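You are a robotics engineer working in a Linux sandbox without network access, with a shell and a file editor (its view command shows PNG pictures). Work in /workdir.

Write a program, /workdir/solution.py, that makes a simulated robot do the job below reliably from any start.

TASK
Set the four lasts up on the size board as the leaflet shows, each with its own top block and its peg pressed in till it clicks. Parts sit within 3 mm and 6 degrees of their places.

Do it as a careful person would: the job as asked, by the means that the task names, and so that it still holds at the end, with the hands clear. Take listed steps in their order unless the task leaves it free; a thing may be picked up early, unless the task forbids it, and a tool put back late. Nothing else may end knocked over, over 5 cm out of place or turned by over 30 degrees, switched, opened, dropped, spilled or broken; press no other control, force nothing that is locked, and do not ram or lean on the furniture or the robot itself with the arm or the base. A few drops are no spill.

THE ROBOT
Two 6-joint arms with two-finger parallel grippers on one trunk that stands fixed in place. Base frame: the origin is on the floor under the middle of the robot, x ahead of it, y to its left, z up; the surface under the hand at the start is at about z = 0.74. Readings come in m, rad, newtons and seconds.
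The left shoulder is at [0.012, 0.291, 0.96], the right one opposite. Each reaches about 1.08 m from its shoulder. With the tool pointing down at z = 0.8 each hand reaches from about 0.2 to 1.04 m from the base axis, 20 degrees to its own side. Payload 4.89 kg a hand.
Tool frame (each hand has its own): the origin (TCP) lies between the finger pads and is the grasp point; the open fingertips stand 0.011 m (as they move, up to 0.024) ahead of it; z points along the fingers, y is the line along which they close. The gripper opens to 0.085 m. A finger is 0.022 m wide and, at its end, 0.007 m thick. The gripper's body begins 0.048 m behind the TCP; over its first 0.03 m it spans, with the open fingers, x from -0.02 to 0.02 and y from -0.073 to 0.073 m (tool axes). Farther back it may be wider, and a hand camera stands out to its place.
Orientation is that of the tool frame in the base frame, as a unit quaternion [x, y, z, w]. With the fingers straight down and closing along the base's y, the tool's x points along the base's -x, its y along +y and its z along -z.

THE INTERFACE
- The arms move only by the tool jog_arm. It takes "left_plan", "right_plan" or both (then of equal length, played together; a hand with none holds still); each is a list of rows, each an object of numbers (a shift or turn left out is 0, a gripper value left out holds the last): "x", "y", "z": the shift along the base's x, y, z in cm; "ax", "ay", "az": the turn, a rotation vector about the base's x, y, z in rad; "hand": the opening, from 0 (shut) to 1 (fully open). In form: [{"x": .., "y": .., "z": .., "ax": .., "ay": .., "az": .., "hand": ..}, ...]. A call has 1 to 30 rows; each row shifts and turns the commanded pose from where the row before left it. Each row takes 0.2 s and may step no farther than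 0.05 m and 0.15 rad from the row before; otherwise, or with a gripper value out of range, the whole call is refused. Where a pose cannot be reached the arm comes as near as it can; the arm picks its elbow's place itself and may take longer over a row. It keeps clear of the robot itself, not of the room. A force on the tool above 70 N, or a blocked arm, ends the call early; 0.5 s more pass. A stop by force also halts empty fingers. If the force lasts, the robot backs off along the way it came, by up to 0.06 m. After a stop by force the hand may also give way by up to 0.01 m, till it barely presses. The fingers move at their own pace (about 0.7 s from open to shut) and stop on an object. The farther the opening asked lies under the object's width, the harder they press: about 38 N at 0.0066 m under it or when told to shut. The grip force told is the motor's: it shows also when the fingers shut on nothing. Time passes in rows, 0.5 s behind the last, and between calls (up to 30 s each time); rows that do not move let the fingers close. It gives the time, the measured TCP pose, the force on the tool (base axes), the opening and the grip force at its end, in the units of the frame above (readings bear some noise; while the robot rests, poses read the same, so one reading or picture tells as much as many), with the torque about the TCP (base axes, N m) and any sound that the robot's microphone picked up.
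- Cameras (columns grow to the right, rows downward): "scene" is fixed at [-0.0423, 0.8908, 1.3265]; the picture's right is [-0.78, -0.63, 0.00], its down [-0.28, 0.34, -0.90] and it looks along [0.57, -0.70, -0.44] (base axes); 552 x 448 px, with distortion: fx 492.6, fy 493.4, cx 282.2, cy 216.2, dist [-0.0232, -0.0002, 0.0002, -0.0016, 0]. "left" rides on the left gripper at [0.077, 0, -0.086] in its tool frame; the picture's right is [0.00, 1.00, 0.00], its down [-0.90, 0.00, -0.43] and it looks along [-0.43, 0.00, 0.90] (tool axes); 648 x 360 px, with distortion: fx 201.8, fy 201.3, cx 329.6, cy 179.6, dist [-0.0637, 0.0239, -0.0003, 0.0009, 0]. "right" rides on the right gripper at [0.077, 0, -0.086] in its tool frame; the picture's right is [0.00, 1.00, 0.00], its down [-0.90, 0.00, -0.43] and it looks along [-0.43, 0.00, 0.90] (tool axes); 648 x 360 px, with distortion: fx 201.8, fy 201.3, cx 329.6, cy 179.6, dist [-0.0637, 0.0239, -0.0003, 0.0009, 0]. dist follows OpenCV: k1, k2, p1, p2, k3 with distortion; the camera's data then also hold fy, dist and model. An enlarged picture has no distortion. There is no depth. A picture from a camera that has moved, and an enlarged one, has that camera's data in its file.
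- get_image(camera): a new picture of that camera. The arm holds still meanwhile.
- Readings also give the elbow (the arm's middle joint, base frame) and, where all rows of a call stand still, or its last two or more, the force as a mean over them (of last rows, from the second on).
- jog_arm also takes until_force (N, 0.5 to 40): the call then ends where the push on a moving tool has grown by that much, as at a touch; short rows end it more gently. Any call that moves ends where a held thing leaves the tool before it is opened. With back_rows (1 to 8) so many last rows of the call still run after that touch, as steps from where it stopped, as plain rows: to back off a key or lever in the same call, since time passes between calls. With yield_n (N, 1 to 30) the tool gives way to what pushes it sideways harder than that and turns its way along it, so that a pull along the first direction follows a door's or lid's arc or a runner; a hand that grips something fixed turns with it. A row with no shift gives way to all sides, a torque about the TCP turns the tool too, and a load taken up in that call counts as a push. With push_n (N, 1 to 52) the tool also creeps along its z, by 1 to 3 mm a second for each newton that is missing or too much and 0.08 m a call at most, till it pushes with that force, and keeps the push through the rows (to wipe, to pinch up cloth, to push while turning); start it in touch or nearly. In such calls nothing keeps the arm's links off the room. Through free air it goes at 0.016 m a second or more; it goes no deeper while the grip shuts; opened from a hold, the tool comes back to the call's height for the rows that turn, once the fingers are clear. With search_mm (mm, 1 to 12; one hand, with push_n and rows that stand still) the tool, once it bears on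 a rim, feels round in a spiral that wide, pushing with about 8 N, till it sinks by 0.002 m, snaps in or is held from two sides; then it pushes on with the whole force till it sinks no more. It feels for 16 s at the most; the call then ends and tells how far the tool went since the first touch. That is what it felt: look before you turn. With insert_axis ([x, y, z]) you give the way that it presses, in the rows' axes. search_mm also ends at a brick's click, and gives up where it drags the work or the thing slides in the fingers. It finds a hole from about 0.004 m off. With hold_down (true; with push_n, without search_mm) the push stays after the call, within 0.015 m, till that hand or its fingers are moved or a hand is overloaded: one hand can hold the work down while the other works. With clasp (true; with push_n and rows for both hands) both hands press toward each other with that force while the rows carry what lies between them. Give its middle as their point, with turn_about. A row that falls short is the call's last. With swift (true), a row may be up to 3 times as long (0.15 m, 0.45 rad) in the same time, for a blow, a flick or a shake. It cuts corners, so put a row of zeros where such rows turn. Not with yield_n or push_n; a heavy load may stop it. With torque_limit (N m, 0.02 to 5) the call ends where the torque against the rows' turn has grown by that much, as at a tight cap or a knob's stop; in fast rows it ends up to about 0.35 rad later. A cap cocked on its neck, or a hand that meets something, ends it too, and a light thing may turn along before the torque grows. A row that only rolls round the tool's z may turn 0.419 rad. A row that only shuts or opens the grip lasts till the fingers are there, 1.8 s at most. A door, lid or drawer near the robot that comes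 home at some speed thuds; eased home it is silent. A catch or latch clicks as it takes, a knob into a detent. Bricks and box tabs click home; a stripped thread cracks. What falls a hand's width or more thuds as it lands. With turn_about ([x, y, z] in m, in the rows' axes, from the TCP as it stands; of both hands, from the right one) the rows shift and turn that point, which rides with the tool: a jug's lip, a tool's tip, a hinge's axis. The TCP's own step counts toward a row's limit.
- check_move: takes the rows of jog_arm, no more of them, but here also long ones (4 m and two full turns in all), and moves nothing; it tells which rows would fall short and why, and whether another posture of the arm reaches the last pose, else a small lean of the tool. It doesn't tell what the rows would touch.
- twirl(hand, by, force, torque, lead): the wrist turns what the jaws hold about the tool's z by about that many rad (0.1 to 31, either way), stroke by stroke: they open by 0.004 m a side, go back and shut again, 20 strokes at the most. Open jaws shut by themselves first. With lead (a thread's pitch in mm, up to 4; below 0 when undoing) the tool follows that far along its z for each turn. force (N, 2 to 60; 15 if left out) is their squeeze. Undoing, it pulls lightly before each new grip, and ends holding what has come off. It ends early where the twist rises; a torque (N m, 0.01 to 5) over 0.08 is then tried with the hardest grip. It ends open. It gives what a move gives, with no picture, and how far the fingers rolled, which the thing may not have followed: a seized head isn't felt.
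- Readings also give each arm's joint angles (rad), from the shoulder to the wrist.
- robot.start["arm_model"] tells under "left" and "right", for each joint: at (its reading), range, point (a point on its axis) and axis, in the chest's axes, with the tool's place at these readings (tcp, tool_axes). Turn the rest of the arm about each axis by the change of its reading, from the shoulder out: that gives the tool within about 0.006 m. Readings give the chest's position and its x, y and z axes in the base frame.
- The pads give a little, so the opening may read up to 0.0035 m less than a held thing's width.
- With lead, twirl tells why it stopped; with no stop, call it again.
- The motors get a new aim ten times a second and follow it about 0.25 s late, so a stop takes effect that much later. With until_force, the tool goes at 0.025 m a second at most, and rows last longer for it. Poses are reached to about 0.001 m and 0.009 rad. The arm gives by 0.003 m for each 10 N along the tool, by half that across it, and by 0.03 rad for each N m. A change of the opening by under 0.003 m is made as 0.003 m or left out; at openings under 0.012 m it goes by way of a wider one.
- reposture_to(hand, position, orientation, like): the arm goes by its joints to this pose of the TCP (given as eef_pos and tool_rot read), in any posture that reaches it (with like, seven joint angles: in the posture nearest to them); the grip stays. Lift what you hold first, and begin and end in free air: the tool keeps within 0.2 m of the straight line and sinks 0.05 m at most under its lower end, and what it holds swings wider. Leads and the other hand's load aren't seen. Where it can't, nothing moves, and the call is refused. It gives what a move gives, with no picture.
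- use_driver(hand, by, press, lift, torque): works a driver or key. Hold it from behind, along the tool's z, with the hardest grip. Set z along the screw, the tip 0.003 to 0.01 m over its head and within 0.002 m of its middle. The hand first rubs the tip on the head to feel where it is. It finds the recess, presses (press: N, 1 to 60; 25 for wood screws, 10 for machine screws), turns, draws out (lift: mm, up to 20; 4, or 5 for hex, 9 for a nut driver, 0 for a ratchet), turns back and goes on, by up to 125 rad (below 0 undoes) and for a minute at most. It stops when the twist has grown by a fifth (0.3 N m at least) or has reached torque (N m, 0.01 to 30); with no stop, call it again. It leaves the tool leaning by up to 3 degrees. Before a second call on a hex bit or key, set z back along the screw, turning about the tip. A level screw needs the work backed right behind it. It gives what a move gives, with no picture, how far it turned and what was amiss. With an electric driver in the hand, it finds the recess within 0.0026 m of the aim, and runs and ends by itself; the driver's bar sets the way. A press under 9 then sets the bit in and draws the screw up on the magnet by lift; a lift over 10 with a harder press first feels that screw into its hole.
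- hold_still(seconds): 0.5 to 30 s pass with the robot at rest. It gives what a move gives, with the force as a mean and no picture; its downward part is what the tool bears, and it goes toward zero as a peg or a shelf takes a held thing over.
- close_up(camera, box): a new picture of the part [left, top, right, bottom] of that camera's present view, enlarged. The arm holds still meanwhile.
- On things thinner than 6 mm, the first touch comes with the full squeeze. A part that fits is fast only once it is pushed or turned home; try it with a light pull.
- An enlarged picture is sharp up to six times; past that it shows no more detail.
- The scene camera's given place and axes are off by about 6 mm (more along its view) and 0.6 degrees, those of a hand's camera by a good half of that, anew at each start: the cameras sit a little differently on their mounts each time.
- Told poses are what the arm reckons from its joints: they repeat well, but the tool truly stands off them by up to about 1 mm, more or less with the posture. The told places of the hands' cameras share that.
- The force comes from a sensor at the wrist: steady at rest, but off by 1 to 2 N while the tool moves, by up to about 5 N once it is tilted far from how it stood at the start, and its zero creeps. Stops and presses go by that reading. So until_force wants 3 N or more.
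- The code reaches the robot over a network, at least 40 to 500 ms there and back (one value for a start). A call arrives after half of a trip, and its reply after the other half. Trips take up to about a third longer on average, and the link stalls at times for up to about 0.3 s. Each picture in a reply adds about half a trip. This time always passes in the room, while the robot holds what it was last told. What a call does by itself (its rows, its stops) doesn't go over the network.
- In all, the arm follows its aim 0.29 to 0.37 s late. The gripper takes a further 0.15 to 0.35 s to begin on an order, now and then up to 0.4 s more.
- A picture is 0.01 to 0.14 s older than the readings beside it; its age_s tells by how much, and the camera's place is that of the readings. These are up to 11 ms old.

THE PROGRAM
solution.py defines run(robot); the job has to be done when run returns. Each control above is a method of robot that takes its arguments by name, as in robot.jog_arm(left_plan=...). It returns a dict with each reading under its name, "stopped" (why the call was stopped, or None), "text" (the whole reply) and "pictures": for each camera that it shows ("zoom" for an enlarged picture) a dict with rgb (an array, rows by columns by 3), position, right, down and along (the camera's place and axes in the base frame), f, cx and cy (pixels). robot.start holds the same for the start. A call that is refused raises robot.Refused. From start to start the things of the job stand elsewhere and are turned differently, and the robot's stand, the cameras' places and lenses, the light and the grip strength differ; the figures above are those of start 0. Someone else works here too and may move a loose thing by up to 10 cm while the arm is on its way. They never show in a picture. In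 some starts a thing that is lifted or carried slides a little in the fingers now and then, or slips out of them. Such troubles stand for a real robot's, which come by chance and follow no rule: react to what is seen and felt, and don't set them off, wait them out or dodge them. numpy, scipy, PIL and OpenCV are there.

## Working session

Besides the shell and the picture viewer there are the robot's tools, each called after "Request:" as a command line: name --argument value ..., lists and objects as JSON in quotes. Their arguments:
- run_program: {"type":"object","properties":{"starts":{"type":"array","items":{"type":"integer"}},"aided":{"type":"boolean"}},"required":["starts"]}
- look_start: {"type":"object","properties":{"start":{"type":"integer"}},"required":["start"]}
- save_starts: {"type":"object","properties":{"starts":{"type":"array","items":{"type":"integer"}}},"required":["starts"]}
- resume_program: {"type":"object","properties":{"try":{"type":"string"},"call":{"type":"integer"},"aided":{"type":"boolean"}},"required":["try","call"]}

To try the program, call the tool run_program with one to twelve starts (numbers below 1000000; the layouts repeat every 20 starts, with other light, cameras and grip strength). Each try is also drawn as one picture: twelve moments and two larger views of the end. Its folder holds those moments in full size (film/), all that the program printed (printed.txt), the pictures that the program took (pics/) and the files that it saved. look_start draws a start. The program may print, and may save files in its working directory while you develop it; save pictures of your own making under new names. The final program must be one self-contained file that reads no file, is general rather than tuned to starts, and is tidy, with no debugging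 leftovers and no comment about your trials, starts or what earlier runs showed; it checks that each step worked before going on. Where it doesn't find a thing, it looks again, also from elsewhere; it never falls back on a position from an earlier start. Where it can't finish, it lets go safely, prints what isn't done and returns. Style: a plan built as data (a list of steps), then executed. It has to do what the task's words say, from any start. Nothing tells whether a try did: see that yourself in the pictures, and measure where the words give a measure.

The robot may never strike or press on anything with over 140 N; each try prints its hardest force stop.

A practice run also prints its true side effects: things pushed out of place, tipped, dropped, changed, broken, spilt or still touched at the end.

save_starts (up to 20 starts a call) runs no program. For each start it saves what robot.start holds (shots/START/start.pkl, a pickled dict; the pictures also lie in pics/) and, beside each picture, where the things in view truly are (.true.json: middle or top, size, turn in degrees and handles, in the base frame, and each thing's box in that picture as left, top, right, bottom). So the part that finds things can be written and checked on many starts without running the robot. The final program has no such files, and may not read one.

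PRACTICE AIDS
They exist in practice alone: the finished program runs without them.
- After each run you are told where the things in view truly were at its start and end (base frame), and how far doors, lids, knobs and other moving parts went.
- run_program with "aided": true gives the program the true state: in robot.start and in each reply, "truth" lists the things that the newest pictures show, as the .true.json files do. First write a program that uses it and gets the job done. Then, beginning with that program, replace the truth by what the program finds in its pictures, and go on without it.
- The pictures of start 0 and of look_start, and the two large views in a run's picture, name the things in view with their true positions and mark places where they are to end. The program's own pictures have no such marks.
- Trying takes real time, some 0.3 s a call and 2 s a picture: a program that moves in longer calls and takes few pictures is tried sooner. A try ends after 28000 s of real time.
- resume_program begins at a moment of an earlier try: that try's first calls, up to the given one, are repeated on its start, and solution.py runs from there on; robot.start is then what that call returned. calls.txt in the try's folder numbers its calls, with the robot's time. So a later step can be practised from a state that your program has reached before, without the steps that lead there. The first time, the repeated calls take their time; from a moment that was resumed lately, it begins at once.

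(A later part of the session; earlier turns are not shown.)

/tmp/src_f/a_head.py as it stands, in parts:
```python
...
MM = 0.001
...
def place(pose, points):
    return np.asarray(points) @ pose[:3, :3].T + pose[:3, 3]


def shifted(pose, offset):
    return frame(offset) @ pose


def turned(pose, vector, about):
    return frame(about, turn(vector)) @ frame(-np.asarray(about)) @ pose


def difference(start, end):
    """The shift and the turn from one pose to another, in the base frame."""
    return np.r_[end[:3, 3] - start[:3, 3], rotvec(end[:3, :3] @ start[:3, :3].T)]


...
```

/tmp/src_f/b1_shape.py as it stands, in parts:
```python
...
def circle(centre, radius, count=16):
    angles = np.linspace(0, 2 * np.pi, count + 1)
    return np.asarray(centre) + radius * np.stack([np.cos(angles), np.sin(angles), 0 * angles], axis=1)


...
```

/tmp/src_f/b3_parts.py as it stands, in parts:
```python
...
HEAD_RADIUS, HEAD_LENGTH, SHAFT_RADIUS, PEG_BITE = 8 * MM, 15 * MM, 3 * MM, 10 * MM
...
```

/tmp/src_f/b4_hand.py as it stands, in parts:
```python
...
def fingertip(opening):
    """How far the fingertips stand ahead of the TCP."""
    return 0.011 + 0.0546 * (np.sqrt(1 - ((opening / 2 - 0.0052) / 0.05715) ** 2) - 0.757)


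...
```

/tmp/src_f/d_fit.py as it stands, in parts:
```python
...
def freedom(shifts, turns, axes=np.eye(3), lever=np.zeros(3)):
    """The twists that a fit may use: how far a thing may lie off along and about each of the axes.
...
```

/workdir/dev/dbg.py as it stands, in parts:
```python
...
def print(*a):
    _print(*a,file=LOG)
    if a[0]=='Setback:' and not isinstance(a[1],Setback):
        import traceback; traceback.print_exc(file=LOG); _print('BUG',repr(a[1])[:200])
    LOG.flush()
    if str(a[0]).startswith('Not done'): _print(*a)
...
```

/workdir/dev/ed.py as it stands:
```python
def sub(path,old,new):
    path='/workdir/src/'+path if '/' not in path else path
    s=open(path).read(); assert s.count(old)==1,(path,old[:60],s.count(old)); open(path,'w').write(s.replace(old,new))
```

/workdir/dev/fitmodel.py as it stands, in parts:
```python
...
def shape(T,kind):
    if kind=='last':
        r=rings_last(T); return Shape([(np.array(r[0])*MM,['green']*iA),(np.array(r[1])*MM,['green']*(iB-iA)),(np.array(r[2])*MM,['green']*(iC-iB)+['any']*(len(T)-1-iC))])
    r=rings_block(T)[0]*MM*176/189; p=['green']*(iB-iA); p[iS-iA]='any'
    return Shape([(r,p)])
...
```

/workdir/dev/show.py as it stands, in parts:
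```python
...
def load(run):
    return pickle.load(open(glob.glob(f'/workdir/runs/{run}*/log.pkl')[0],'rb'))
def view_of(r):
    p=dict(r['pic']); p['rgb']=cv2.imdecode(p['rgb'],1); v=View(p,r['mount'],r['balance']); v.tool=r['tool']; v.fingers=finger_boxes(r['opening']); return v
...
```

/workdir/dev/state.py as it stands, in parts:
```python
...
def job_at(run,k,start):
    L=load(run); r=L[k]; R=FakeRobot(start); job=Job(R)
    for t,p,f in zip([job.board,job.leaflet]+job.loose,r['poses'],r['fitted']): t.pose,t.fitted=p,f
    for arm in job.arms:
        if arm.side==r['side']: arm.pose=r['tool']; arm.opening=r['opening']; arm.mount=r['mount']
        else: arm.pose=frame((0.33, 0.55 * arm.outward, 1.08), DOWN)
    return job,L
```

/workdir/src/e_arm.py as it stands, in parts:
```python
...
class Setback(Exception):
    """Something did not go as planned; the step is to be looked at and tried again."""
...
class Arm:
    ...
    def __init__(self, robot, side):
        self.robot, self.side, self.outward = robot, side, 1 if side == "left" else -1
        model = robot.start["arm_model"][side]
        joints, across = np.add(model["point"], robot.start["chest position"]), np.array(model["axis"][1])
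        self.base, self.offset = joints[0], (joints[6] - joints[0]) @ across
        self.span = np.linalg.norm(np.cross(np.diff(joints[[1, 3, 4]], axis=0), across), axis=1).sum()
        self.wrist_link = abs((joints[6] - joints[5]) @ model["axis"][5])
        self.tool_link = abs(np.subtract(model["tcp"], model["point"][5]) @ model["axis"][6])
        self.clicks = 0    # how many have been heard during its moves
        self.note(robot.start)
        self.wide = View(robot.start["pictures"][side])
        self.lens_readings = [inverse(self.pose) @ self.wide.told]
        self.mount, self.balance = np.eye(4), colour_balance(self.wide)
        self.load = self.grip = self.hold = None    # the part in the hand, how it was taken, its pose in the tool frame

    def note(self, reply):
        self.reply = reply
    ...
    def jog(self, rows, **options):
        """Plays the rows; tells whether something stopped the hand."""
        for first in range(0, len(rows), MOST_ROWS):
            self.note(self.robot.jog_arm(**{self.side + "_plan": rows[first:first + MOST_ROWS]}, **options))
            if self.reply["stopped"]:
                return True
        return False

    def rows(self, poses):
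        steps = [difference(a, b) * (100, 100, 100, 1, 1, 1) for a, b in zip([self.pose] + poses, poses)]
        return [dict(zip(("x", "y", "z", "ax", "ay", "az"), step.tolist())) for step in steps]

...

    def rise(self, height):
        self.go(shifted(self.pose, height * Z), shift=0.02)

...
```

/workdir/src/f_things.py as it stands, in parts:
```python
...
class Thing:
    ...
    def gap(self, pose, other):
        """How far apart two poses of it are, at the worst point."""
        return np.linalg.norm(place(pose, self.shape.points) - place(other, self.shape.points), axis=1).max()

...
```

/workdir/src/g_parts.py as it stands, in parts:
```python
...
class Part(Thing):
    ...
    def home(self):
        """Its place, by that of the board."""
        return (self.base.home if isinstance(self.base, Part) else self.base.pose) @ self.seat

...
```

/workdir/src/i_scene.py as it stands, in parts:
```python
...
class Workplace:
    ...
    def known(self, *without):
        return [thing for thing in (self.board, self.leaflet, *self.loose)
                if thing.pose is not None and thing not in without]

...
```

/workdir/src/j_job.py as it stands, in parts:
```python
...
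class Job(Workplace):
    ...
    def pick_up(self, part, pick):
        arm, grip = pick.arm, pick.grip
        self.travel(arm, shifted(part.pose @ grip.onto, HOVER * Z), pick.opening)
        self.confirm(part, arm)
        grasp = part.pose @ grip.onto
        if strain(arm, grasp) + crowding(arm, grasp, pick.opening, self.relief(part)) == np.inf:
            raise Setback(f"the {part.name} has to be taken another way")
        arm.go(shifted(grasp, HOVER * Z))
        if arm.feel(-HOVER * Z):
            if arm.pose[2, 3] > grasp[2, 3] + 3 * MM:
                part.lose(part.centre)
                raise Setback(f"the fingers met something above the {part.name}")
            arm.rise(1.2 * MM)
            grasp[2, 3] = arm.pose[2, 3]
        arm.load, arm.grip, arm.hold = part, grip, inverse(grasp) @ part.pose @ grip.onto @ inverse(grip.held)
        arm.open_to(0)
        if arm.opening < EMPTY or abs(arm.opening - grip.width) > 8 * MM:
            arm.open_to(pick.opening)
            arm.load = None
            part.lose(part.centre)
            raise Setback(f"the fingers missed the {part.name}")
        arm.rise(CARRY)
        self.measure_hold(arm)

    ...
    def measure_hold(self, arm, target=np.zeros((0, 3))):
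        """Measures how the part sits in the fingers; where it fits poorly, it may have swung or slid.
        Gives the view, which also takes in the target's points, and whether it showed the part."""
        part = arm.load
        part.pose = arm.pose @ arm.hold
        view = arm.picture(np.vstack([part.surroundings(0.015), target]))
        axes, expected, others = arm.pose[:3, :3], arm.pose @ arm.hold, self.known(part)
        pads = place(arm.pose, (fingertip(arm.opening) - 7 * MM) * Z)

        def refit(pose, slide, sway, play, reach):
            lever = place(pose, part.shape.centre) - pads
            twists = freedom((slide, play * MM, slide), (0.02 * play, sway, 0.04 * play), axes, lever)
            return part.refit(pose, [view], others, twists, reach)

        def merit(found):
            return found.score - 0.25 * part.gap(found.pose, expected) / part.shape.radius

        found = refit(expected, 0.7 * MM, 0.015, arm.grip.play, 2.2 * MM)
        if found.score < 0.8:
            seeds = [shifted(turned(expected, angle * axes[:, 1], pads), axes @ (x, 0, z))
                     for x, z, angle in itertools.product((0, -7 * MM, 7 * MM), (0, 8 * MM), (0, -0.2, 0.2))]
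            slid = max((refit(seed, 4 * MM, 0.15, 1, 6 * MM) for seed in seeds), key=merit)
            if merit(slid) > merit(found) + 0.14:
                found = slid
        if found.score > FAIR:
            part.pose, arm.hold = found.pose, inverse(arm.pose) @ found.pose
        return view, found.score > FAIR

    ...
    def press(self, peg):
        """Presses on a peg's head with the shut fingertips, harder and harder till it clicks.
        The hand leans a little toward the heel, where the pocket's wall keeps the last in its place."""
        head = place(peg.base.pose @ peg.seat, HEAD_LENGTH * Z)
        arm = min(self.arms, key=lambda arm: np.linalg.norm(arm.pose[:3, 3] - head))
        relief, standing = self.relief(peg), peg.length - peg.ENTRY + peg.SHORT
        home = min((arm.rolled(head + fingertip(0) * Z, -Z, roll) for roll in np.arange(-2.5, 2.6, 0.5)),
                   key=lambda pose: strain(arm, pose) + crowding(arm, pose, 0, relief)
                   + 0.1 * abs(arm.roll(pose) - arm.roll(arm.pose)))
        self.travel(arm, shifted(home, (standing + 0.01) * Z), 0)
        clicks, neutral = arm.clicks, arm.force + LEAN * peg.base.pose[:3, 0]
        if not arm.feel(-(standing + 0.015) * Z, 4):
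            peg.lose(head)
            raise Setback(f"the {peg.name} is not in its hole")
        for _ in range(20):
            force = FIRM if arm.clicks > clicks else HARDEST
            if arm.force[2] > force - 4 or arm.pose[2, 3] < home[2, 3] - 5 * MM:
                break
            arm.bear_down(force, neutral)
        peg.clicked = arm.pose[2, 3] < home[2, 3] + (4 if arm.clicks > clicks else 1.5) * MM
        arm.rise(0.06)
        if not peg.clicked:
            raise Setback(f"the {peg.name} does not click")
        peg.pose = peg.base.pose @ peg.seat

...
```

```bash
cd /workdir; grep -A62 "== yellow peg" runs/046_start62/dbg.txt | cut -c1-130 | sed '/== red peg/,$d'; python3 dev/story.py 047 | grep -o '!.\{5,50\}\|miss[0-9]*\|unseated#[0-9]*([^)]*)\|##### .*' | cut -c1-60 | tr '\n' ';'
```

```text
== yellow peg right cost 0.7 tilt 40 cam h w 16 [ 0.56 -0.46  0.75] t 907.8 call 423
  #113 confirm peg 0.97 1.00 0.4 -0.9 0 0 0 1
  #114 hold 0.91/0.91 0.3 0.6 0.4 0.4 0.7 -1.9 open 16.1 
  #115 hold 0.96/0.96 0.3 0 0.2 -0.5 -0.4 1.8 open 15.6 
  #115 take_aim block 0.92 1.00 0.2 -0.6 -1 0 0 0
  #116 hold 0.96/0.96 0.2 0 0 0 -0.6 0 open 15.6 
  #116 take_aim block 0.92 1.00 0.3 -0.7 -0.9 0 0 0
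  feel put_in True left 14.3 [3.1 1.7 1.3]
  #117 hold 0.95/0.95 0.2 0 0 0 -0.3 -0.1 open 15.6 
  #117 take_aim block 0.92 1.00 0.2 -0.5 -0.8 0 0 0
  #118 hold 0.94/0.94 0.1 0.1 0 0 -0.4 -0.1 open 15.6 
  #118 take_aim block 0.92 1.00 0.3 -0.5 -0.8 0 0 0
  feel put_in False left -1.5 [2.5 1.4 0.3]
  #119 seated yellow peg True base 0.86 own 0.94 -0.3 -0.3 7.6 0.2 -0.1 0
  feel press True left 14.7 [0.1 0.8 1.1]
  push [561.1  90.  863.7] [-1.9  0.5 11.7]
  push [561.3  90.9 863.7] [-2.1  0.4 23.5]
  push [561.3  91.  863.6] [-2.6 -0.4 35.6]
  push [561.6  91.1 863.6] [-2.9 -0.9 45.7]
  push [561.2  91.  863.6] [-3.1 -1.4 50.9]
Setback: the yellow peg does not click
  feel press True left 14.7 [-0.1  0.8  2.1]
  push [560.6  91.  863.8] [-2.5  0.2 11.7]
  push [560.6  91.4 863.8] [-2.7  0.1 23.4]
  push [560.6  92.2 863.8] [-3.8 -0.4 35.4]
  push [560.2  92.6 863.7] [-4.5 -0.6 45.4]
  push [559.   92.2 863.5] [-4.7 -0.6 49.6]
  push [558.6  92.2 863.4] [-4.  -0.9 53.2]
Setback: the yellow peg does not click
  feel press True left 15.0 [0.5 0.5 1.7]
  push [561.3  89.8 864.1] [-1.6 -1.7 12.4]
  push [561.3  89.7 860.3] [-1.8 -1.8 16.9]
  SOUND heard: snap 'snap'
  push [560.9  89.4 853.9] [-1.4 -1.7 16.8]
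  push [561.   89.1 853.5] [-1.5 -0.5 22.2]
  push [561.   89.1 853.5] [-1.2 -2.1 26. ]
##### 047_start132;!the blue block has to be taken another way [l c8.2;##### 047_start133;!the fingers missed the red block #89(0.88 0.38 0.7;##### 047_start134;!the blue last is not where it was #29(0.51 -0.28 0;##### 047_start135;##### 047_start136;miss14;##### 047_start137;##### 047_start138;##### 047_start139;miss15;miss15;
```

```bash
cd /workdir; grep -A40 "== blue top block left cost 1.4" runs/046_start62/dbg.txt | cut -c1-130 | sed '/== yellow top/,$d'
```

```text
== blue top block left cost 1.4 tilt 0 cam h w 35 [0.46 0.34 0.76] t 574.9 call 255
  #74 confirm block 0.99 1.00 0.5 0.2 0 0 0 -0.2
  #75 hold 0.94/0.94 0.5 -0.3 -0.7 0 0.2 -0.2 open 36.8 
  #76 hold 0.78/0.80 0.2 -0.1 -0.1 0.1 0.2 0.1 open 36.8 
  #76 take_aim last 0.92 0.14 0.2 -0.1 0 0 0 0
  #77 hold 0.75/0.84 0.1 0.1 -0.2 -0.1 -0.1 -0.1 open 36.8 
  #77 take_aim last 0.85 0.19 0.1 -0.5 0 0 0 0
  feel put_in True left 7.5 [-0.5  1.1  3.1]
  #78 hold 0.77/0.86 0.2 0.1 0 0.8 1.2 0.2 open 28.3 
  #78 take_aim last 0.93 0.15 3.3 0.1 0 0 0 0.3
  #79 hold 0.79/0.88 -0.3 0.2 0.1 -0.5 0 0.1 open 28.3 
  #79 take_aim last 0.86 0.19 3.4 0.2 0 0 0 0.3
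  feel put_in True left 20.5 [ 0.4  0.  -0.3]
  #80 hold 0.83/0.83 0 -0.1 0.2 0.5 -0.9 -0.3 open 28.3 
  #80 take_aim last 0.87 0.15 3.3 0 0 0 0 0.2
  #81 hold 0.75/0.85 -0.1 0.3 0 -0.5 -0.2 -0.8 open 28.3 
  #81 take_aim last 0.88 0.22 3.3 0 0 0 0 0.3
  feel put_in True left 21.0 [0.  0.  0.2]
  #82 hold 0.77/0.92 -0.4 -0.2 0.4 0.5 -0.3 0.5 open 28.3 
  #82 take_aim last 0.93 0.15 3.4 0.1 0 0 0 0.3
  #83 hold 0.74/0.83 -0.2 0.1 0.2 -0.1 -0.1 -0.7 open 28.3 
  #83 take_aim last 0.83 0.19 3.1 -0.2 0 0 0 0.3
  feel put_in True left 20.1 [ 0.  -0.2  0.3]
  #84 hold 0.67/0.93 -3.4 -0.2 3.6 -0.2 -0.8 1.8 open 28.3 
  #84 take_aim last 0.90 0.15 3.5 0 0 0 0 0.2
  #85 hold 0.88/0.88 -0.1 0 0.1 -0.1 -0.1 0 open 28.3 
  #85 take_aim last 0.91 0.21 2.9 -0.3 0 0 0 0.2
  feel put_in True left 2.9 [0.5 0.1 0.1]
  #86 seated blue top block True base 0.91 own 0.89 0 -0.4 0 0 0 0.3
```

```bash
cd /workdir; grep -l "does not click" runs/*/dbg.txt runs/*/printed.txt; grep -n "LAST_TOP\|SEAT =\|SEAT,\|def shaft_length" -A1 src/a_head.py src/b3_parts.py | head -20; python3 - <<'E'
import glob,re,collections,numpy as np
left=collections.Counter(); rows=[]
for f in sorted(glob.glob('/workdir/runs/0[34]*/dbg.txt')):
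    lines=open(f).read().splitlines(); prev=None; name=None
    for i,l in enumerate(lines):
        w=l.split()
        if l.startswith('=='): prev=None; name=' '.join(w[1:4]).replace('top ','')
        if 'feel press' in l:
            left[int(float(w[4])//5*5)]+=1
            if float(w[4])<20: print(f.split('/')[-2],name,w[4],[x.split(']')[0].split()[-1]+'/'+x.split()[-1][:-1] for x in lines[i+1:i+7] if 'push' in x])
        if len(w)>2 and w[1]=='hold':
            op=float(w[w.index('open')+1])
            if prev is not None and abs(op-prev)>1.2:
                nxt=next((x for x in lines[i:] if 'feel put_in' in x or 'feel lower' in x or x.startswith(('==','Setback'))),'')
                rows.append('%s %s %s %.1f->%.1f %s | %s | %s'%(f.split('/')[-2].replace('_start','/'),name,w[0],prev,op,w[2],' '.join(w[3:9]),nxt[7:32]))
            prev=op
print(sorted(left.items())); print(len(rows)); print('\n'.join(r for r in rows if ' peg' not in r))
E
```

```text
runs/046_start62/dbg.txt
src/b3_parts.py:2:SEAT, LAST_TOP = 31.8 * MM, 75.6 * MM
src/b3_parts.py-3-PEG_HOLE, THIMBLE = MM * np.array([-23.6, 2.1, 0]), MM * np.array([-62.4, 0.2, 0])
--
src/b3_parts.py:40:    thimble = scale * (THIMBLE + LAST_TOP * Z)
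src/b3_parts.py-41-    return Shape(
--
src/b3_parts.py:61:    hole = circle(SCALE[colour] * (PEG_HOLE + LAST_TOP * Z), 3.7 * MM, 36)[::-1]
src/b3_parts.py-62-    borders = paint_border(rings[stripe, 2:-2], 1) + paint_border(rings[stripe + 1, 2:-2], -1)
--
src/b3_parts.py:68:def shaft_length(colour):
src/b3_parts.py:69:    return SCALE[colour] * (LAST_TOP - SEAT) + PEG_BITE
src/b3_parts.py-70-
032_start115 yellow peg right 12.8 ['861.8/10.9', '855.9/10.9', '854.1/17.9', '854.1/23.3', '854./25.2']
033_start107 yellow peg right 13.8 ['862.9/', '858.2/14.9', '854./19.1', '854./25.9']
033_start120 yellow peg right 14.0 ['862./9.5', '856.2/10.4', '854.5/17.2', '854.5/23.4', '854.5/25.2']
033_start129 yellow peg right 13.7 ['862.8/10.9', '856.4/11.4', '854./16.2', '854./23.5', '854./24.6']
034_start127 white peg left 13.5 ['872.4/10.3', '866.5/10.6', '864.8/18.7', '864.8/22.2', '864.8/26.1']
046_start62 yellow peg right 14.7 ['863.7/11.7', '863.7/23.5', '863.6/35.6', '863.6/45.7', '863.6/50.9']
046_start62 yellow peg right 14.7 ['863.8/11.7', '863.8/23.4', '863.8/35.4', '863.7/45.4', '863.5/49.6', '863.4/53.2']
046_start62 yellow peg right 15.0 ['864.1/12.4', '860.3/16.9', '853.9/16.8', '853.5/22.2', '853.5/']
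047_start135 yellow peg right 13.6 ['862.7/11.7', '859.1/', '854./16.4', '854./24.1', '854./25.7']
047_start137 yellow peg right 14.3 ['863.3/12.5', '857.8/13.5', '854./18.2', '854./23.4']
[(10, 9), (15, 1), (20, 1), (25, 2), (30, 70), (35, 55)]
19
032/112 white block #82 39.3->35.5 0.87/0.87 | 1 -0.1 0.9 -0.3 -3.1 -1.1 | put_in True left 20.7 [1.
032/116 yellow last left #35 52.0->50.4 0.45/0.84 | -3.9 -0.5 1.3 0.4 -2.3 -0.9 | put_in True left 3.0 [ 0.
032/116 yellow last left #36 50.4->48.8 0.41/0.91 | -3.7 0.3 0.8 0.5 -1.2 1.6 | put_in True left 3.0 [ 0.
032/116 yellow block #62 34.8->32.4 0.34/0.98 | 2.1 0.6 3.4 0.5 -1.1 -2 | put_in True left 2.9 [ 0.
032/119 yellow block #63 34.3->31.3 0.40/0.96 | 2.4 0.6 5.1 0.7 -2.1 -2.4 | put_in True left 3.0 [-0.
033/107 red block #65 32.4->30.7 0.71/0.71 | -0.3 -0.3 0.6 -0.2 1.6 -1.1 | put_in True left 4.2 [-0.
033/112 blue last right #29 54.8->52.5 0.31/0.87 | 5.8 -0.1 1.6 0.3 3.1 0.9 | put_in True left 2.6 [ 0.
033/112 white block #44 39.5->35.5 0.57/0.78 | -2.4 -0.3 6.1 0 1.1 -1.2 | put_in True left 3.1 [0.7
033/122 white block #55 38.7->29.7 0.18/0.97 | 5.2 -0.3 9.2 -2.6 -2.5 3.6 | : the white top block has
033/126 yellow block #49 34.7->30.9 0.40/0.98 | 3.4 0.3 6.6 -0.3 -1.4 -1.4 | put_in True left 3.1 [-0.
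033/129 yellow last left #29 51.7->49.6 0.25/0.81 | 4.1 0.8 3.3 1.1 2.3 -1.6 | : the yellow last has shi
034/127 blue last right #25 54.7->50.0 0.20/0.86 | -1.3 0.3 14.5 0.1 0 0.1 | : the right hand did not 
045/205 blue block #63 36.7->34.9 0.34/0.98 | 1.6 0.2 3.2 -0.1 -0.3 -1 | put_in True left 2.9 [ 0.
045/205 red block #80 32.3->30.0 0.66/0.75 | 0.1 -0.1 0.2 -0.3 1 -1.2 | put_in True left 7.9 [-0.
046/62 blue block #78 36.8->28.3 0.77/0.86 | 0.2 0.1 0 0.8 1.2 0.2 | put_in True left 20.5 [ 0
047/136 yellow last left #29 51.9->50.5 0.34/0.82 | -2.6 -0.8 1.5 -0.8 -1.2 -1.1 | put_in True left 2.7 [ 0.
047/136 red last right #34 49.3->47.3 0.33/0.87 | 3.2 1.1 2.8 1.5 1.4 -2.8 | put_in True left 2.9 [-0.
047/137 red block #105 31.9->30.5 0.97/0.97 | 1.6 0.3 2.1 0.4 -1 -1.2 | put_in True left 3.4 [-0.
047/138 blue last right #24 55.2->53.6 0.47/0.92 | 3.8 0.4 1 0.3 1.9 -1.3 | put_in True left 2.6 [-0.
```

```bash
cd /workdir; grep -n "PEG_BITE\|SHAFT_RADIUS" src/b3_parts.py | head -4; python3 - <<'E'
import pickle
L=pickle.load(open('/workdir/runs/046_start62/log.pkl','rb')); print(L[119]['call'])
E
sed -n 440,462p runs/046_start62/calls.txt | tr '\n' ';'; cat > /tmp/hr.py <<'E'
import sys; sys.path.insert(0,'/workdir/dev')
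from state import *
for run,ks in (('046_start62',(77,78,79,80,84)),('045',(80,81,82,84)),('032_start112',(82,83)),('033_start107',(65,)),('033_start112',(44,)),('047_start137',(105,))):
  for k in ks:
    job,L=job_at(run,k,5); r=L[k]; view=view_of(r); part=next(p for p in job.parts if p.name==r['load'])
    pose=r['tool']; axes=pose[:3,:3]; expected=pose@r['hold']; others=job.known(part); pads=place(pose,(fingertip(r['opening'])-7*MM)*Z)
    def refit(pose,slide,sway,play,reach):
        lever=place(pose,part.shape.centre)-pads
        return part.refit(pose,[view],others,freedom((slide,play*MM,slide),(0.02*play,sway,0.04*play),axes,lever),reach)
    def merit(f): return f.score-0.25*part.gap(f.pose,expected)/part.shape.radius
    def show(f): 
        d=difference(expected,f.pose); return '%.2f/%.2f %s %.0f'%(f.score,merit(f),((place(f.pose,part.shape.centre)-place(expected,part.shape.centre))@axes*1000).round(1),np.degrees(d[3:]@axes[:,1]))
    found=refit(expected,0.7*MM,0.015,1,2.2*MM)
    seeds=[shifted(turned(expected,a*axes[:,1],pads),axes@(x,0,z)) for x,z,a in itertools.product((0,-7*MM,7*MM),(0,8*MM),(0,-0.2,0.2))]
    S=sorted((refit(s,4*MM,0.15,1,6*MM) for s in seeds),key=lambda f:-merit(f))
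    print(run,k,'open %.1f'%(1000*r['opening']),show(found),'|',' | '.join(show(f) for f in S[:2]))
E
python3 /tmp/hr.py
```

```text
6:HEAD_RADIUS, HEAD_LENGTH, SHAFT_RADIUS, PEG_BITE = 8 * MM, 15 * MM, 3 * MM, 10 * MM
69:    return SCALE[colour] * (LAST_TOP - SEAT) + PEG_BITE
75:    shaft = [(1.2 * MM, -length), (SHAFT_RADIUS, 3.5 * MM - length), (SHAFT_RADIUS, 0)]
448
440 943.4 s jog_arm;441 943.6 s close_up;442 945.1 s jog_arm;443 945.4 s close_up;444 946.9 s jog_arm;445 949.2 s jog_arm;446 950.7 s jog_arm;447 952.6 s jog_arm;448 952.8 s close_up;449 954.6 s jog_arm;450 956.3 s jog_arm;451 959.4 s jog_arm;452 962.2 s jog_arm;453 964.1 s jog_arm;454 966.0 s jog_arm;455 967.9 s jog_arm;456 969.8 s jog_arm;457 971.7 s jog_arm;458 973.7 s jog_arm;459 975.2 s jog_arm;460 977.4 s jog_arm;461 980.2 s jog_arm;462 982.1 s jog_arm;046_start62 77 open 36.8 0.75/0.75 [ 0.   0.1 -0.2] -0 | 0.84/0.80 [2.3 0.1 1.7] 6 | 0.84/0.80 [2.1 0.1 1.8] 6
046_start62 78 open 28.3 0.77/0.76 [ 0.3 -0.   0.1] 1 | 0.86/0.82 [-4.2  0.   4.6] 0 | 0.86/0.82 [-4.2  0.   4.6] 0
046_start62 79 open 28.3 0.79/0.79 [-0.3  0.2  0.1] -0 | 0.88/0.84 [-4.6 -0.   4.4] -1 | 0.88/0.84 [-4.2 -0.1  4.1] -1
046_start62 80 open 28.3 0.83/0.82 [-0.1 -0.   0.1] -1 | 0.97/0.93 [-4.3 -0.2  4.4] -2 | 0.97/0.93 [-4.3 -0.2  4.4] -2
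046_start62 84 open 28.3 0.67/0.66 [-0.9 -0.2  0.8] -0 | 0.93/0.89 [-3.5 -0.4  3.5] -1 | 0.93/0.89 [-3.5 -0.4  3.5] -1
045 80 open 30.0 0.66/0.65 [ 0.2 -0.   0.2] 1 | 0.75/0.65 [-4.5 -0.6 10.1] 9 | 0.74/0.64 [-4.5 -0.6 10.1] 9
045 81 open 30.0 0.64/0.63 [-0.2  0.6 -0.2] -0 | 0.80/0.75 [2.4 0.5 2.5] 8 | 0.80/0.74 [2.2 0.5 2.7] 8
045 82 open 30.0 0.68/0.67 [ 0.  -0.1  1. ] 1 | 0.75/0.71 [-1.6 -0.7  3.9] 2 | 0.75/0.71 [-1.4 -0.7  3.7] 2
045 84 open 30.0 0.86/0.85 [-0.5 -0.2  0.7] -1 | 0.83/0.82 [-1.4 -0.3  1.8] -1 | 0.83/0.82 [-1.4 -0.3  1.8] -1
032_start112 82 open 35.5 0.87/0.85 [0.8 0.1 0.5] -3 | 0.94/0.89 [-3.7 -0.   4.8] -5 | 0.94/0.88 [-3.6 -0.   4.7] -5
032_start112 83 open 35.5 0.39/0.37 [1.8 0.  0.6] 1 | 0.98/0.90 [-5.4 -0.2  4.5] -15 | 0.98/0.89 [-5.5 -0.2  4.5] -15
033_start107 65 open 30.7 0.71/0.70 [-0.1 -0.2  0.7] 2 | 0.71/0.69 [-0.5 -0.2  1.5] 2 | 0.71/0.69 [-0.7 -0.2  1.8] 2
033_start112 44 open 35.5 0.57/0.56 [ 0.2 -0.5  1.3] -1 | 0.78/0.74 [-2.3 -0.1  6.2] 1 | 0.78/0.74 [-2.3 -0.1  6.2] 1
047_start137 105 open 30.5 0.97/0.95 [1.5 0.2 2.1] -1 | 0.98/0.95 [1.3 0.2 2.4] -1 | 0.98/0.95 [1.2 0.2 2.6] -1
```

```bash
cd /workdir; cat > solution.py <<'E'
import numpy as np
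def run(robot):
    def say(tag,r): print(tag,np.round(np.array(r['right_eef_pos'])*1000,1),r.get('right_mean force',r['right_contact_force']),r.get('heard'))
    say('start',robot.start)
    a=np.linspace(0,2*np.pi,9); pts=np.vstack([[0,0,0],np.c_[2*np.cos(a),2*np.sin(a),0*a-1],[0,0,-1]])/10
    rows=[dict(zip('xyz',d.tolist())) for d in np.diff(pts,axis=0)]
    r=robot.jog_arm(right_plan=rows+2*[{}]); say('stir',r)
    for k in range(3):
        r=robot.jog_arm(right_plan=3*[{'z':-0.15}]+2*[{}]); say('push',r)
E

```

```text
(no output)
```

Request:
resume_program --try "046_start62" --call 452

```text
start 62: the program ran to its end; ended at 971 s after 4 calls; force stops 0; side effects: ls peg1 is still touched; picture: runs/048_start62/film.png
truly, at the start (base frame, m): red-toed last middle [0.674, -0.278, 0.77], turned -6.0 degrees; red-striped top block middle [0.88, 0.382, 0.758], turned 3.0 degrees; yellow-toed last middle [0.475, 0.281, 0.773], turned 8.0 degrees; yellow-striped top block middle [0.694, -0.18, 0.759], turned 17.0 degrees; blue-toed last middle [0.481, -0.183, 0.775], turned 11.0 degrees; blue-striped top block middle [0.846, 0.291, 0.761], turned 95.0 degrees; white-toed last middle [0.564, 0.39, 0.778], turned 8.0 degrees; white-striped top block middle [0.729, -0.389, 0.762], turned 160.0 degrees; locking peg middle [0.71, 0.5, 0.746], turned 9.0 degrees; locking peg middle [0.559, -0.451, 0.746], turned 48.0 degrees; locking peg middle [0.589, -0.393, 0.778], turned -90.0 degrees; locking peg middle [0.645, 0.473, 0.78], turned -90.0 degrees; last leaflet middle [0.855, -0.002, 0.873], turned -89.0 degrees
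truly, at the end (base frame, m): red-toed last middle [0.576, 0.171, 0.78], turned 0.0 degrees; red-striped top block middle [0.57, 0.172, 0.792], turned 0.0 degrees; yellow-toed last middle [0.583, 0.086, 0.783], turned 0.0 degrees; yellow-striped top block middle [0.577, 0.087, 0.796], turned 0.0 degrees; blue-toed last middle [0.589, -0.002, 0.785], turned 0.0 degrees; blue-striped top block middle [0.583, -0.001, 0.8], turned 0.0 degrees; white-toed last middle [0.594, -0.091, 0.788], turned 1.0 degrees; white-striped top block middle [0.587, -0.09, 0.803], turned 1.0 degrees; locking peg middle [0.71, 0.5, 0.746], turned 9.0 degrees; locking peg middle [0.562, 0.088, 0.801], turned -99.0 degrees; locking peg middle [0.567, 0.0, 0.802], turned 168.0 degrees; locking peg middle [0.57, -0.089, 0.806], turned 147.0 degrees; last leaflet middle [0.855, -0.002, 0.873], turned -89.0 degrees
start [561.3  89.5 864. ] [0.1, 0.8, 1.1] None
stir [561.8  89.2 863.8] [-0.01, -0.04, 3.29] None
push [561.7  89.5 863.7] [-1.59, -0.59, 11.23] None
push [561.5  89.5 860.8] [-1.3, -0.84, 16.71] None
push [561.5  89.6 856.3] [-1.56, -0.92, 16.5] None
```

```bash
cd /workdir; cp solution.py /tmp/stir.py; sed -i '/say(.stir/d' solution.py; cat solution.py | tail -3
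```

```text
    rows=[dict(zip('xyz',d.tolist())) for d in np.diff(pts,axis=0)]
    for k in range(3):
        r=robot.jog_arm(right_plan=3*[{'z':-0.15}]+2*[{}]); say('push',r)
```

Request:
resume_program --try "046_start62" --call 452

```text
start 62: the program ran to its end; ended at 968 s after 3 calls; force stops 0; side effects: ls peg1 is still touched; picture: runs/049_start62/film.png
truly, at the start (base frame, m): red-toed last middle [0.674, -0.278, 0.77], turned -6.0 degrees; red-striped top block middle [0.88, 0.382, 0.758], turned 3.0 degrees; yellow-toed last middle [0.475, 0.281, 0.773], turned 8.0 degrees; yellow-striped top block middle [0.694, -0.18, 0.759], turned 17.0 degrees; blue-toed last middle [0.481, -0.183, 0.775], turned 11.0 degrees; blue-striped top block middle [0.846, 0.291, 0.761], turned 95.0 degrees; white-toed last middle [0.564, 0.39, 0.778], turned 8.0 degrees; white-striped top block middle [0.729, -0.389, 0.762], turned 160.0 degrees; locking peg middle [0.71, 0.5, 0.746], turned 9.0 degrees; locking peg middle [0.559, -0.451, 0.746], turned 48.0 degrees; locking peg middle [0.589, -0.393, 0.778], turned -90.0 degrees; locking peg middle [0.645, 0.473, 0.78], turned -90.0 degrees; last leaflet middle [0.855, -0.002, 0.873], turned -89.0 degrees
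truly, at the end (base frame, m): red-toed last middle [0.576, 0.171, 0.78], turned 0.0 degrees; red-striped top block middle [0.57, 0.172, 0.792], turned 0.0 degrees; yellow-toed last middle [0.582, 0.086, 0.783], turned 0.0 degrees; yellow-striped top block middle [0.577, 0.089, 0.796], turned -2.0 degrees; blue-toed last middle [0.589, -0.002, 0.785], turned 0.0 degrees; blue-striped top block middle [0.583, -0.001, 0.8], turned 0.0 degrees; white-toed last middle [0.594, -0.091, 0.788], turned 1.0 degrees; white-striped top block middle [0.587, -0.09, 0.803], turned 1.0 degrees; locking peg middle [0.71, 0.5, 0.746], turned 9.0 degrees; locking peg middle [0.563, 0.09, 0.809], turned -99.0 degrees; locking peg middle [0.567, 0.0, 0.802], turned 168.0 degrees; locking peg middle [0.57, -0.089, 0.806], turned 147.0 degrees; last leaflet middle [0.855, -0.002, 0.873], turned -89.0 degrees
start [561.3  89.5 864. ] [0.1, 0.8, 1.1] None
push [561.7  90.1 863.7] [-0.29, 0.93, 8.26] None
push [561.9  90.5 863.6] [-0.48, 1.12, 17.98] None
push [562.9  90.8 863.7] [-1.66, 0.36, 25.88] None
```

```bash
cd /workdir; cp /tmp/stir.py solution.py; sed -n 458,463p runs/046_start62/calls.txt | tr '\n' ';'
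```

```text
458 973.7 s jog_arm;459 975.2 s jog_arm;460 977.4 s jog_arm;461 980.2 s jog_arm;462 982.1 s jog_arm;463 984.0 s jog_arm;
```

Request:
resume_program --try "046_start62" --call 461

```text
start 62: the program ran to its end; ended at 989 s after 4 calls; force stops 0; side effects: ls peg1 is still touched; picture: runs/050_start62/film.png
truly, at the start (base frame, m): red-toed last middle [0.674, -0.278, 0.77], turned -6.0 degrees; red-striped top block middle [0.88, 0.382, 0.758], turned 3.0 degrees; yellow-toed last middle [0.475, 0.281, 0.773], turned 8.0 degrees; yellow-striped top block middle [0.694, -0.18, 0.759], turned 17.0 degrees; blue-toed last middle [0.481, -0.183, 0.775], turned 11.0 degrees; blue-striped top block middle [0.846, 0.291, 0.761], turned 95.0 degrees; white-toed last middle [0.564, 0.39, 0.778], turned 8.0 degrees; white-striped top block middle [0.729, -0.389, 0.762], turned 160.0 degrees; locking peg middle [0.71, 0.5, 0.746], turned 9.0 degrees; locking peg middle [0.559, -0.451, 0.746], turned 48.0 degrees; locking peg middle [0.589, -0.393, 0.778], turned -90.0 degrees; locking peg middle [0.645, 0.473, 0.78], turned -90.0 degrees; last leaflet middle [0.855, -0.002, 0.873], turned -89.0 degrees
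truly, at the end (base frame, m): red-toed last middle [0.576, 0.171, 0.78], turned 0.0 degrees; red-striped top block middle [0.57, 0.172, 0.792], turned 0.0 degrees; yellow-toed last middle [0.582, 0.086, 0.783], turned 1.0 degrees; yellow-striped top block middle [0.576, 0.087, 0.796], turned 0.0 degrees; blue-toed last middle [0.589, -0.002, 0.785], turned 0.0 degrees; blue-striped top block middle [0.583, -0.001, 0.8], turned 0.0 degrees; white-toed last middle [0.594, -0.091, 0.788], turned 1.0 degrees; white-striped top block middle [0.587, -0.09, 0.803], turned 1.0 degrees; locking peg middle [0.71, 0.5, 0.746], turned 9.0 degrees; locking peg middle [0.561, 0.088, 0.801], turned -99.0 degrees; locking peg middle [0.567, 0.0, 0.802], turned 168.0 degrees; locking peg middle [0.57, -0.089, 0.806], turned 147.0 degrees; last leaflet middle [0.855, -0.002, 0.873], turned -89.0 degrees
start [560.8  90.8 864.1] [-0.1, 0.8, 2.1] None
stir [560.6  89.9 863.7] [0.12, 0.37, 2.58] None
push [560.7  90.1 863.6] [-1.49, -0.29, 10.62] None
push [560.8  90.3 861. ] [-1.43, -0.4, 16.5] None
push [560.7  90.3 856.6] [-1.62, -0.66, 16.33] None
```

```bash
cd /workdir; python3 - <<'E'
import sys; sys.path.insert(0,'dev')
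from ed import sub
sub('src/e_arm.py','''    def rise(self, height):''','''    def stir(self):
        """Once round in a small circle, bearing lightly on what the fingertips touch."""
        offsets = (*circle(-MM * Z, 2 * MM, 8), -MM * Z)
        self.jog(self.rows([shifted(self.pose, offset) for offset in offsets]) + 2 * [{}])

    def rise(self, height):''')
sub('src/e_arm.py','''        self.load = self.grip = self.hold = None    # the part in the hand, how it was taken, its pose in the tool frame
''','''        self.load = self.grip = self.hold = None    # the part in the hand, how it was taken, its pose in the tool frame
        self.held_width = 0    # the opening at which that pose was noted
''')
sub('src/j_job.py','''            raise Setback(f"the fingers missed the {part.name}")
''','''            raise Setback(f"the fingers missed the {part.name}")
        arm.held_width = arm.opening
''')
sub('src/j_job.py','''        """Measures how the part sits in the fingers; where it fits poorly, it may have swung or slid.
        Gives the view, which also takes in the target's points, and whether it showed the part."""
        part = arm.load
        part.pose = arm.pose @ arm.hold
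''','''        """Measures how the part sits in the fingers. Where it fits poorly it may have swung or slid, and where
        the fingers have closed farther it has. Gives the view, which also takes in the target's points, and
        whether it showed the part."""
        part, narrowed = arm.load, arm.opening < arm.held_width - 1.3 * MM
        part.pose, arm.held_width = arm.pose @ arm.hold, arm.opening
''')
sub('src/j_job.py','''        if found.score < 0.8:
            seeds''','''        if found.score < 0.8 or narrowed:
            seeds''')
sub('src/j_job.py','''            if merit(slid) > merit(found) + 0.14:''','''            if merit(slid) > merit(found) + (0.02 if narrowed else 0.14):''')
sub('src/j_job.py','''        The hand leans a little toward the heel, where the pocket's wall keeps the last in its place."""''','''        The hand leans a little toward the heel, where the pocket's wall keeps the last in its place.
        A peg that has dropped right through its block is stirred first, so that it finds the hole in the last."""''')
sub('src/j_job.py','''            raise Setback(f"the {peg.name} is not in its hole")
''','''            raise Setback(f"the {peg.name} is not in its hole")
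        if arm.pose[2, 3] < home[2, 3] + PEG_BITE + 2 * MM:
            arm.stir()
''')
E
awk 'length>120' src/*.py; python3 dev/build.py dev/dbg.py; cat dev/tr.py | head -5; python3 - <<'E'
import glob,collections
c=collections.Counter(); 
for f in sorted(glob.glob('/workdir/runs/0[34]*/dbg.txt')):
    lines=open(f).read().splitlines()
    for i,l in enumerate(lines):
        if l.startswith('=='): w=l.split(); head=w
        if 'feel put_in' in l and head[2]=='peg':
            left=float(l.split()[4]); tilt=int(head[head.index('tilt')+1]); c[(tilt>10,head[head.index('cam')+1],left>5)]+=1
print(sorted(c.items()))
E
```

```text
import json,pickle,sys
for s in range(20):
    d=pickle.load(open(f'shots/{s}/start.pkl','rb'))
    T={}
    for c in ['scene','left','right']:
[((False, 'h', False), 41), ((False, 't', False), 14), ((True, 'h', False), 70), ((True, 'h', True), 12), ((True, 't', False), 11)]
```

Request:
run_program --starts '[62,135,112,127]' --aided true

```text
start 62: the program ran to its end; ended at 916 s after 429 calls; force stops 0; side effects: none; picture: runs/051_start62/film.png
truly, at the start (base frame, m): red-toed last middle [0.674, -0.278, 0.77], turned -6.0 degrees; red-striped top block middle [0.88, 0.382, 0.758], turned 3.0 degrees; yellow-toed last middle [0.475, 0.281, 0.773], turned 8.0 degrees; yellow-striped top block middle [0.694, -0.18, 0.759], turned 17.0 degrees; blue-toed last middle [0.481, -0.183, 0.775], turned 11.0 degrees; blue-striped top block middle [0.846, 0.291, 0.761], turned 95.0 degrees; white-toed last middle [0.564, 0.39, 0.778], turned 8.0 degrees; white-striped top block middle [0.729, -0.389, 0.762], turned 160.0 degrees; locking peg middle [0.71, 0.5, 0.746], turned 9.0 degrees; locking peg middle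 [0.559, -0.451, 0.746], turned 48.0 degrees; locking peg middle [0.589, -0.393, 0.778], turned -90.0 degrees; locking peg middle [0.645, 0.473, 0.78], turned -90.0 degrees; last leaflet middle [0.855, -0.002, 0.873], turned -89.0 degrees
truly, at the end (base frame, m): red-toed last middle [0.575, 0.171, 0.78], turned 1.0 degrees; red-striped top block middle [0.569, 0.172, 0.792], turned 3.0 degrees; yellow-toed last middle [0.582, 0.087, 0.783], turned 1.0 degrees; yellow-striped top block middle [0.576, 0.087, 0.796], turned 2.0 degrees; blue-toed last middle [0.588, -0.001, 0.785], turned 0.0 degrees; blue-striped top block middle [0.581, 0.0, 0.8], turned -1.0 degrees; white-toed last middle [0.594, -0.092, 0.788], turned -1.0 degrees; white-striped top block middle [0.587, -0.09, 0.803], turned -1.0 degrees; locking peg middle [0.556, 0.173, 0.795], turned 176.0 degrees; locking peg middle [0.561, 0.088, 0.799], turned -100.0 degrees; locking peg middle [0.566, 0.001, 0.802], turned -97.0 degrees; locking peg middle [0.57, -0.089, 0.806], turned 121.0 degrees

start 135: the program ran to its end; ended at 750 s after 352 calls; force stops 0; side effects: none; picture: runs/051_start135/film.png
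truly, at the start (base frame, m): red-toed last middle [0.559, -0.325, 0.77], turned -10.0 degrees; red-striped top block middle [0.666, 0.27, 0.758], turned 137.0 degrees; yellow-toed last middle [0.748, 0.566, 0.773], turned 15.0 degrees; yellow-striped top block middle [0.749, -0.33, 0.759], turned 12.0 degrees; blue-toed last middle [0.736, -0.2, 0.775], turned 7.0 degrees; blue-striped top block middle [0.768, 0.293, 0.761], turned -177.0 degrees; white-toed last middle [0.512, 0.308, 0.778], turned -153.0 degrees; white-striped top block middle [0.807, -0.485, 0.762], turned -154.0 degrees; locking peg middle [0.849, 0.301, 0.746], turned -25.0 degrees; locking peg middle [0.602, -0.48, 0.746], turned -143.0 degrees; locking peg middle [0.689, -0.393, 0.778], turned -90.0 degrees; locking peg middle [0.745, 0.473, 0.78], turned -90.0 degrees
truly, at the end (base frame, m): red-toed last middle [0.675, 0.172, 0.78], turned 0.0 degrees; red-striped top block middle [0.67, 0.173, 0.792], turned 0.0 degrees; yellow-toed last middle [0.681, 0.087, 0.783], turned 0.0 degrees; yellow-striped top block middle [0.675, 0.088, 0.796], turned -1.0 degrees; blue-toed last middle [0.687, -0.001, 0.785], turned 1.0 degrees; blue-striped top block middle [0.681, 0.0, 0.8], turned 1.0 degrees; white-toed last middle [0.694, -0.09, 0.788], turned 0.0 degrees; white-striped top block middle [0.688, -0.089, 0.803], turned 0.0 degrees; locking peg middle [0.656, 0.174, 0.795], turned -161.0 degrees; locking peg middle [0.66, 0.089, 0.799], turned -119.0 degrees; locking peg middle [0.665, 0.001, 0.802], turned -168.0 degrees; locking peg middle [0.67, -0.088, 0.806], turned 124.0 degrees

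start 112: the program ran to its end; ended at 856 s after 421 calls; force stops 0; side effects: none; picture: runs/051_start112/film.png
truly, at the start (base frame, m): red-toed last middle [0.448, -0.351, 0.77], turned -84.0 degrees; red-striped top block middle [0.628, 0.398, 0.758], turned -96.0 degrees; yellow-toed last middle [0.588, 0.275, 0.773], turned 1.0 degrees; yellow-striped top block middle [0.642, -0.194, 0.759], turned -153.0 degrees; blue-toed last middle [0.488, -0.2, 0.775], turned 173.0 degrees; blue-striped top block middle [0.891, 0.299, 0.761], turned 1.0 degrees; white-toed last middle [0.383, 0.394, 0.778], turned 122.0 degrees; white-striped top block middle [0.825, -0.345, 0.762], turned -44.0 degrees; locking peg middle [0.61, 0.512, 0.746], turned -104.0 degrees; locking peg middle [0.75, -0.438, 0.746], turned -80.0 degrees; locking peg middle [0.589, -0.393, 0.778], turned -90.0 degrees; locking peg middle [0.645, 0.473, 0.78], turned -90.0 degrees; last leaflet middle [0.844, 0.038, 0.873], turned -92.0 degrees
truly, at the end (base frame, m): red-toed last middle [0.574, 0.172, 0.78], turned 0.0 degrees; red-striped top block middle [0.569, 0.174, 0.792], turned 0.0 degrees; yellow-toed last middle [0.581, 0.087, 0.783], turned 1.0 degrees; yellow-striped top block middle [0.575, 0.089, 0.796], turned 0.0 degrees; blue-toed last middle [0.587, -0.002, 0.785], turned 0.0 degrees; blue-striped top block middle [0.581, 0.0, 0.8], turned 0.0 degrees; white-toed last middle [0.595, -0.092, 0.788], turned 0.0 degrees; white-striped top block middle [0.588, -0.09, 0.803], turned 0.0 degrees; locking peg middle [0.556, 0.174, 0.795], turned 176.0 degrees; locking peg middle [0.561, 0.089, 0.798], turned -99.0 degrees; locking peg middle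 [0.565, 0.001, 0.802], turned 169.0 degrees; locking peg middle [0.571, -0.09, 0.806], turned 75.0 degrees

start 127: the program ran to its end; ended at 576 s after 224 calls; force stops 0; side effects: none; picture: runs/051_start127/film.png
truly, at the start (base frame, m): red-toed last middle [0.647, -0.305, 0.77], turned 4.0 degrees; red-striped top block middle [0.889, 0.298, 0.758], turned -85.0 degrees; yellow-toed last middle [0.479, 0.232, 0.773], turned 5.0 degrees; yellow-striped top block middle [0.719, -0.385, 0.759], turned -11.0 degrees; blue-toed last middle [0.465, -0.258, 0.775], turned -4.0 degrees; blue-striped top block middle [0.802, 0.438, 0.761], turned -106.0 degrees; white-toed last middle [0.592, 0.337, 0.778], turned -8.0 degrees; white-striped top block middle [0.807, -0.303, 0.762], turned -161.0 degrees; locking peg middle [0.806, 0.278, 0.746], turned 64.0 degrees; locking peg middle [0.545, -0.392, 0.746], turned -58.0 degrees; locking peg middle [0.589, -0.443, 0.778], turned -90.0 degrees; locking peg middle [0.645, 0.423, 0.78], turned -90.0 degrees; last leaflet middle [0.844, -0.008, 0.873], turned -90.0 degrees
truly, at the end (base frame, m): red-toed last middle [0.575, 0.122, 0.78], turned 0.0 degrees; red-striped top block middle [0.924, 0.24, 0.758], turned -91.0 degrees; yellow-toed last middle [0.582, 0.037, 0.783], turned 0.0 degrees; yellow-striped top block middle [0.577, 0.038, 0.796], turned 0.0 degrees; blue-toed last middle [0.588, -0.051, 0.785], turned 1.0 degrees; blue-striped top block middle [0.582, -0.05, 0.8], turned 0.0 degrees; white-toed last middle [0.595, -0.141, 0.788], turned 0.0 degrees; white-striped top block middle [0.588, -0.14, 0.803], turned 0.0 degrees; locking peg middle [0.806, 0.278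, 0.746], turned 64.0 degrees; locking peg middle [0.545, -0.392, 0.746], turned -58.0 degrees; locking peg middle [0.589, -0.443, 0.778], turned -90.0 degrees; locking peg middle [0.645, 0.423, 0.78], turned -90.0 degrees
Not done: set the red top block in its place
Not done: set the white peg in its place
Not done: press the white peg in till it clicks
Not done: set the blue peg in its place
Not done: press the blue peg in till it clicks
Not done: set the yellow peg in its place
Not done: press the yellow peg in till it clicks
Not done: set the red peg in its place
Not done: press the red peg in till it clicks
Not done: look the board over
```

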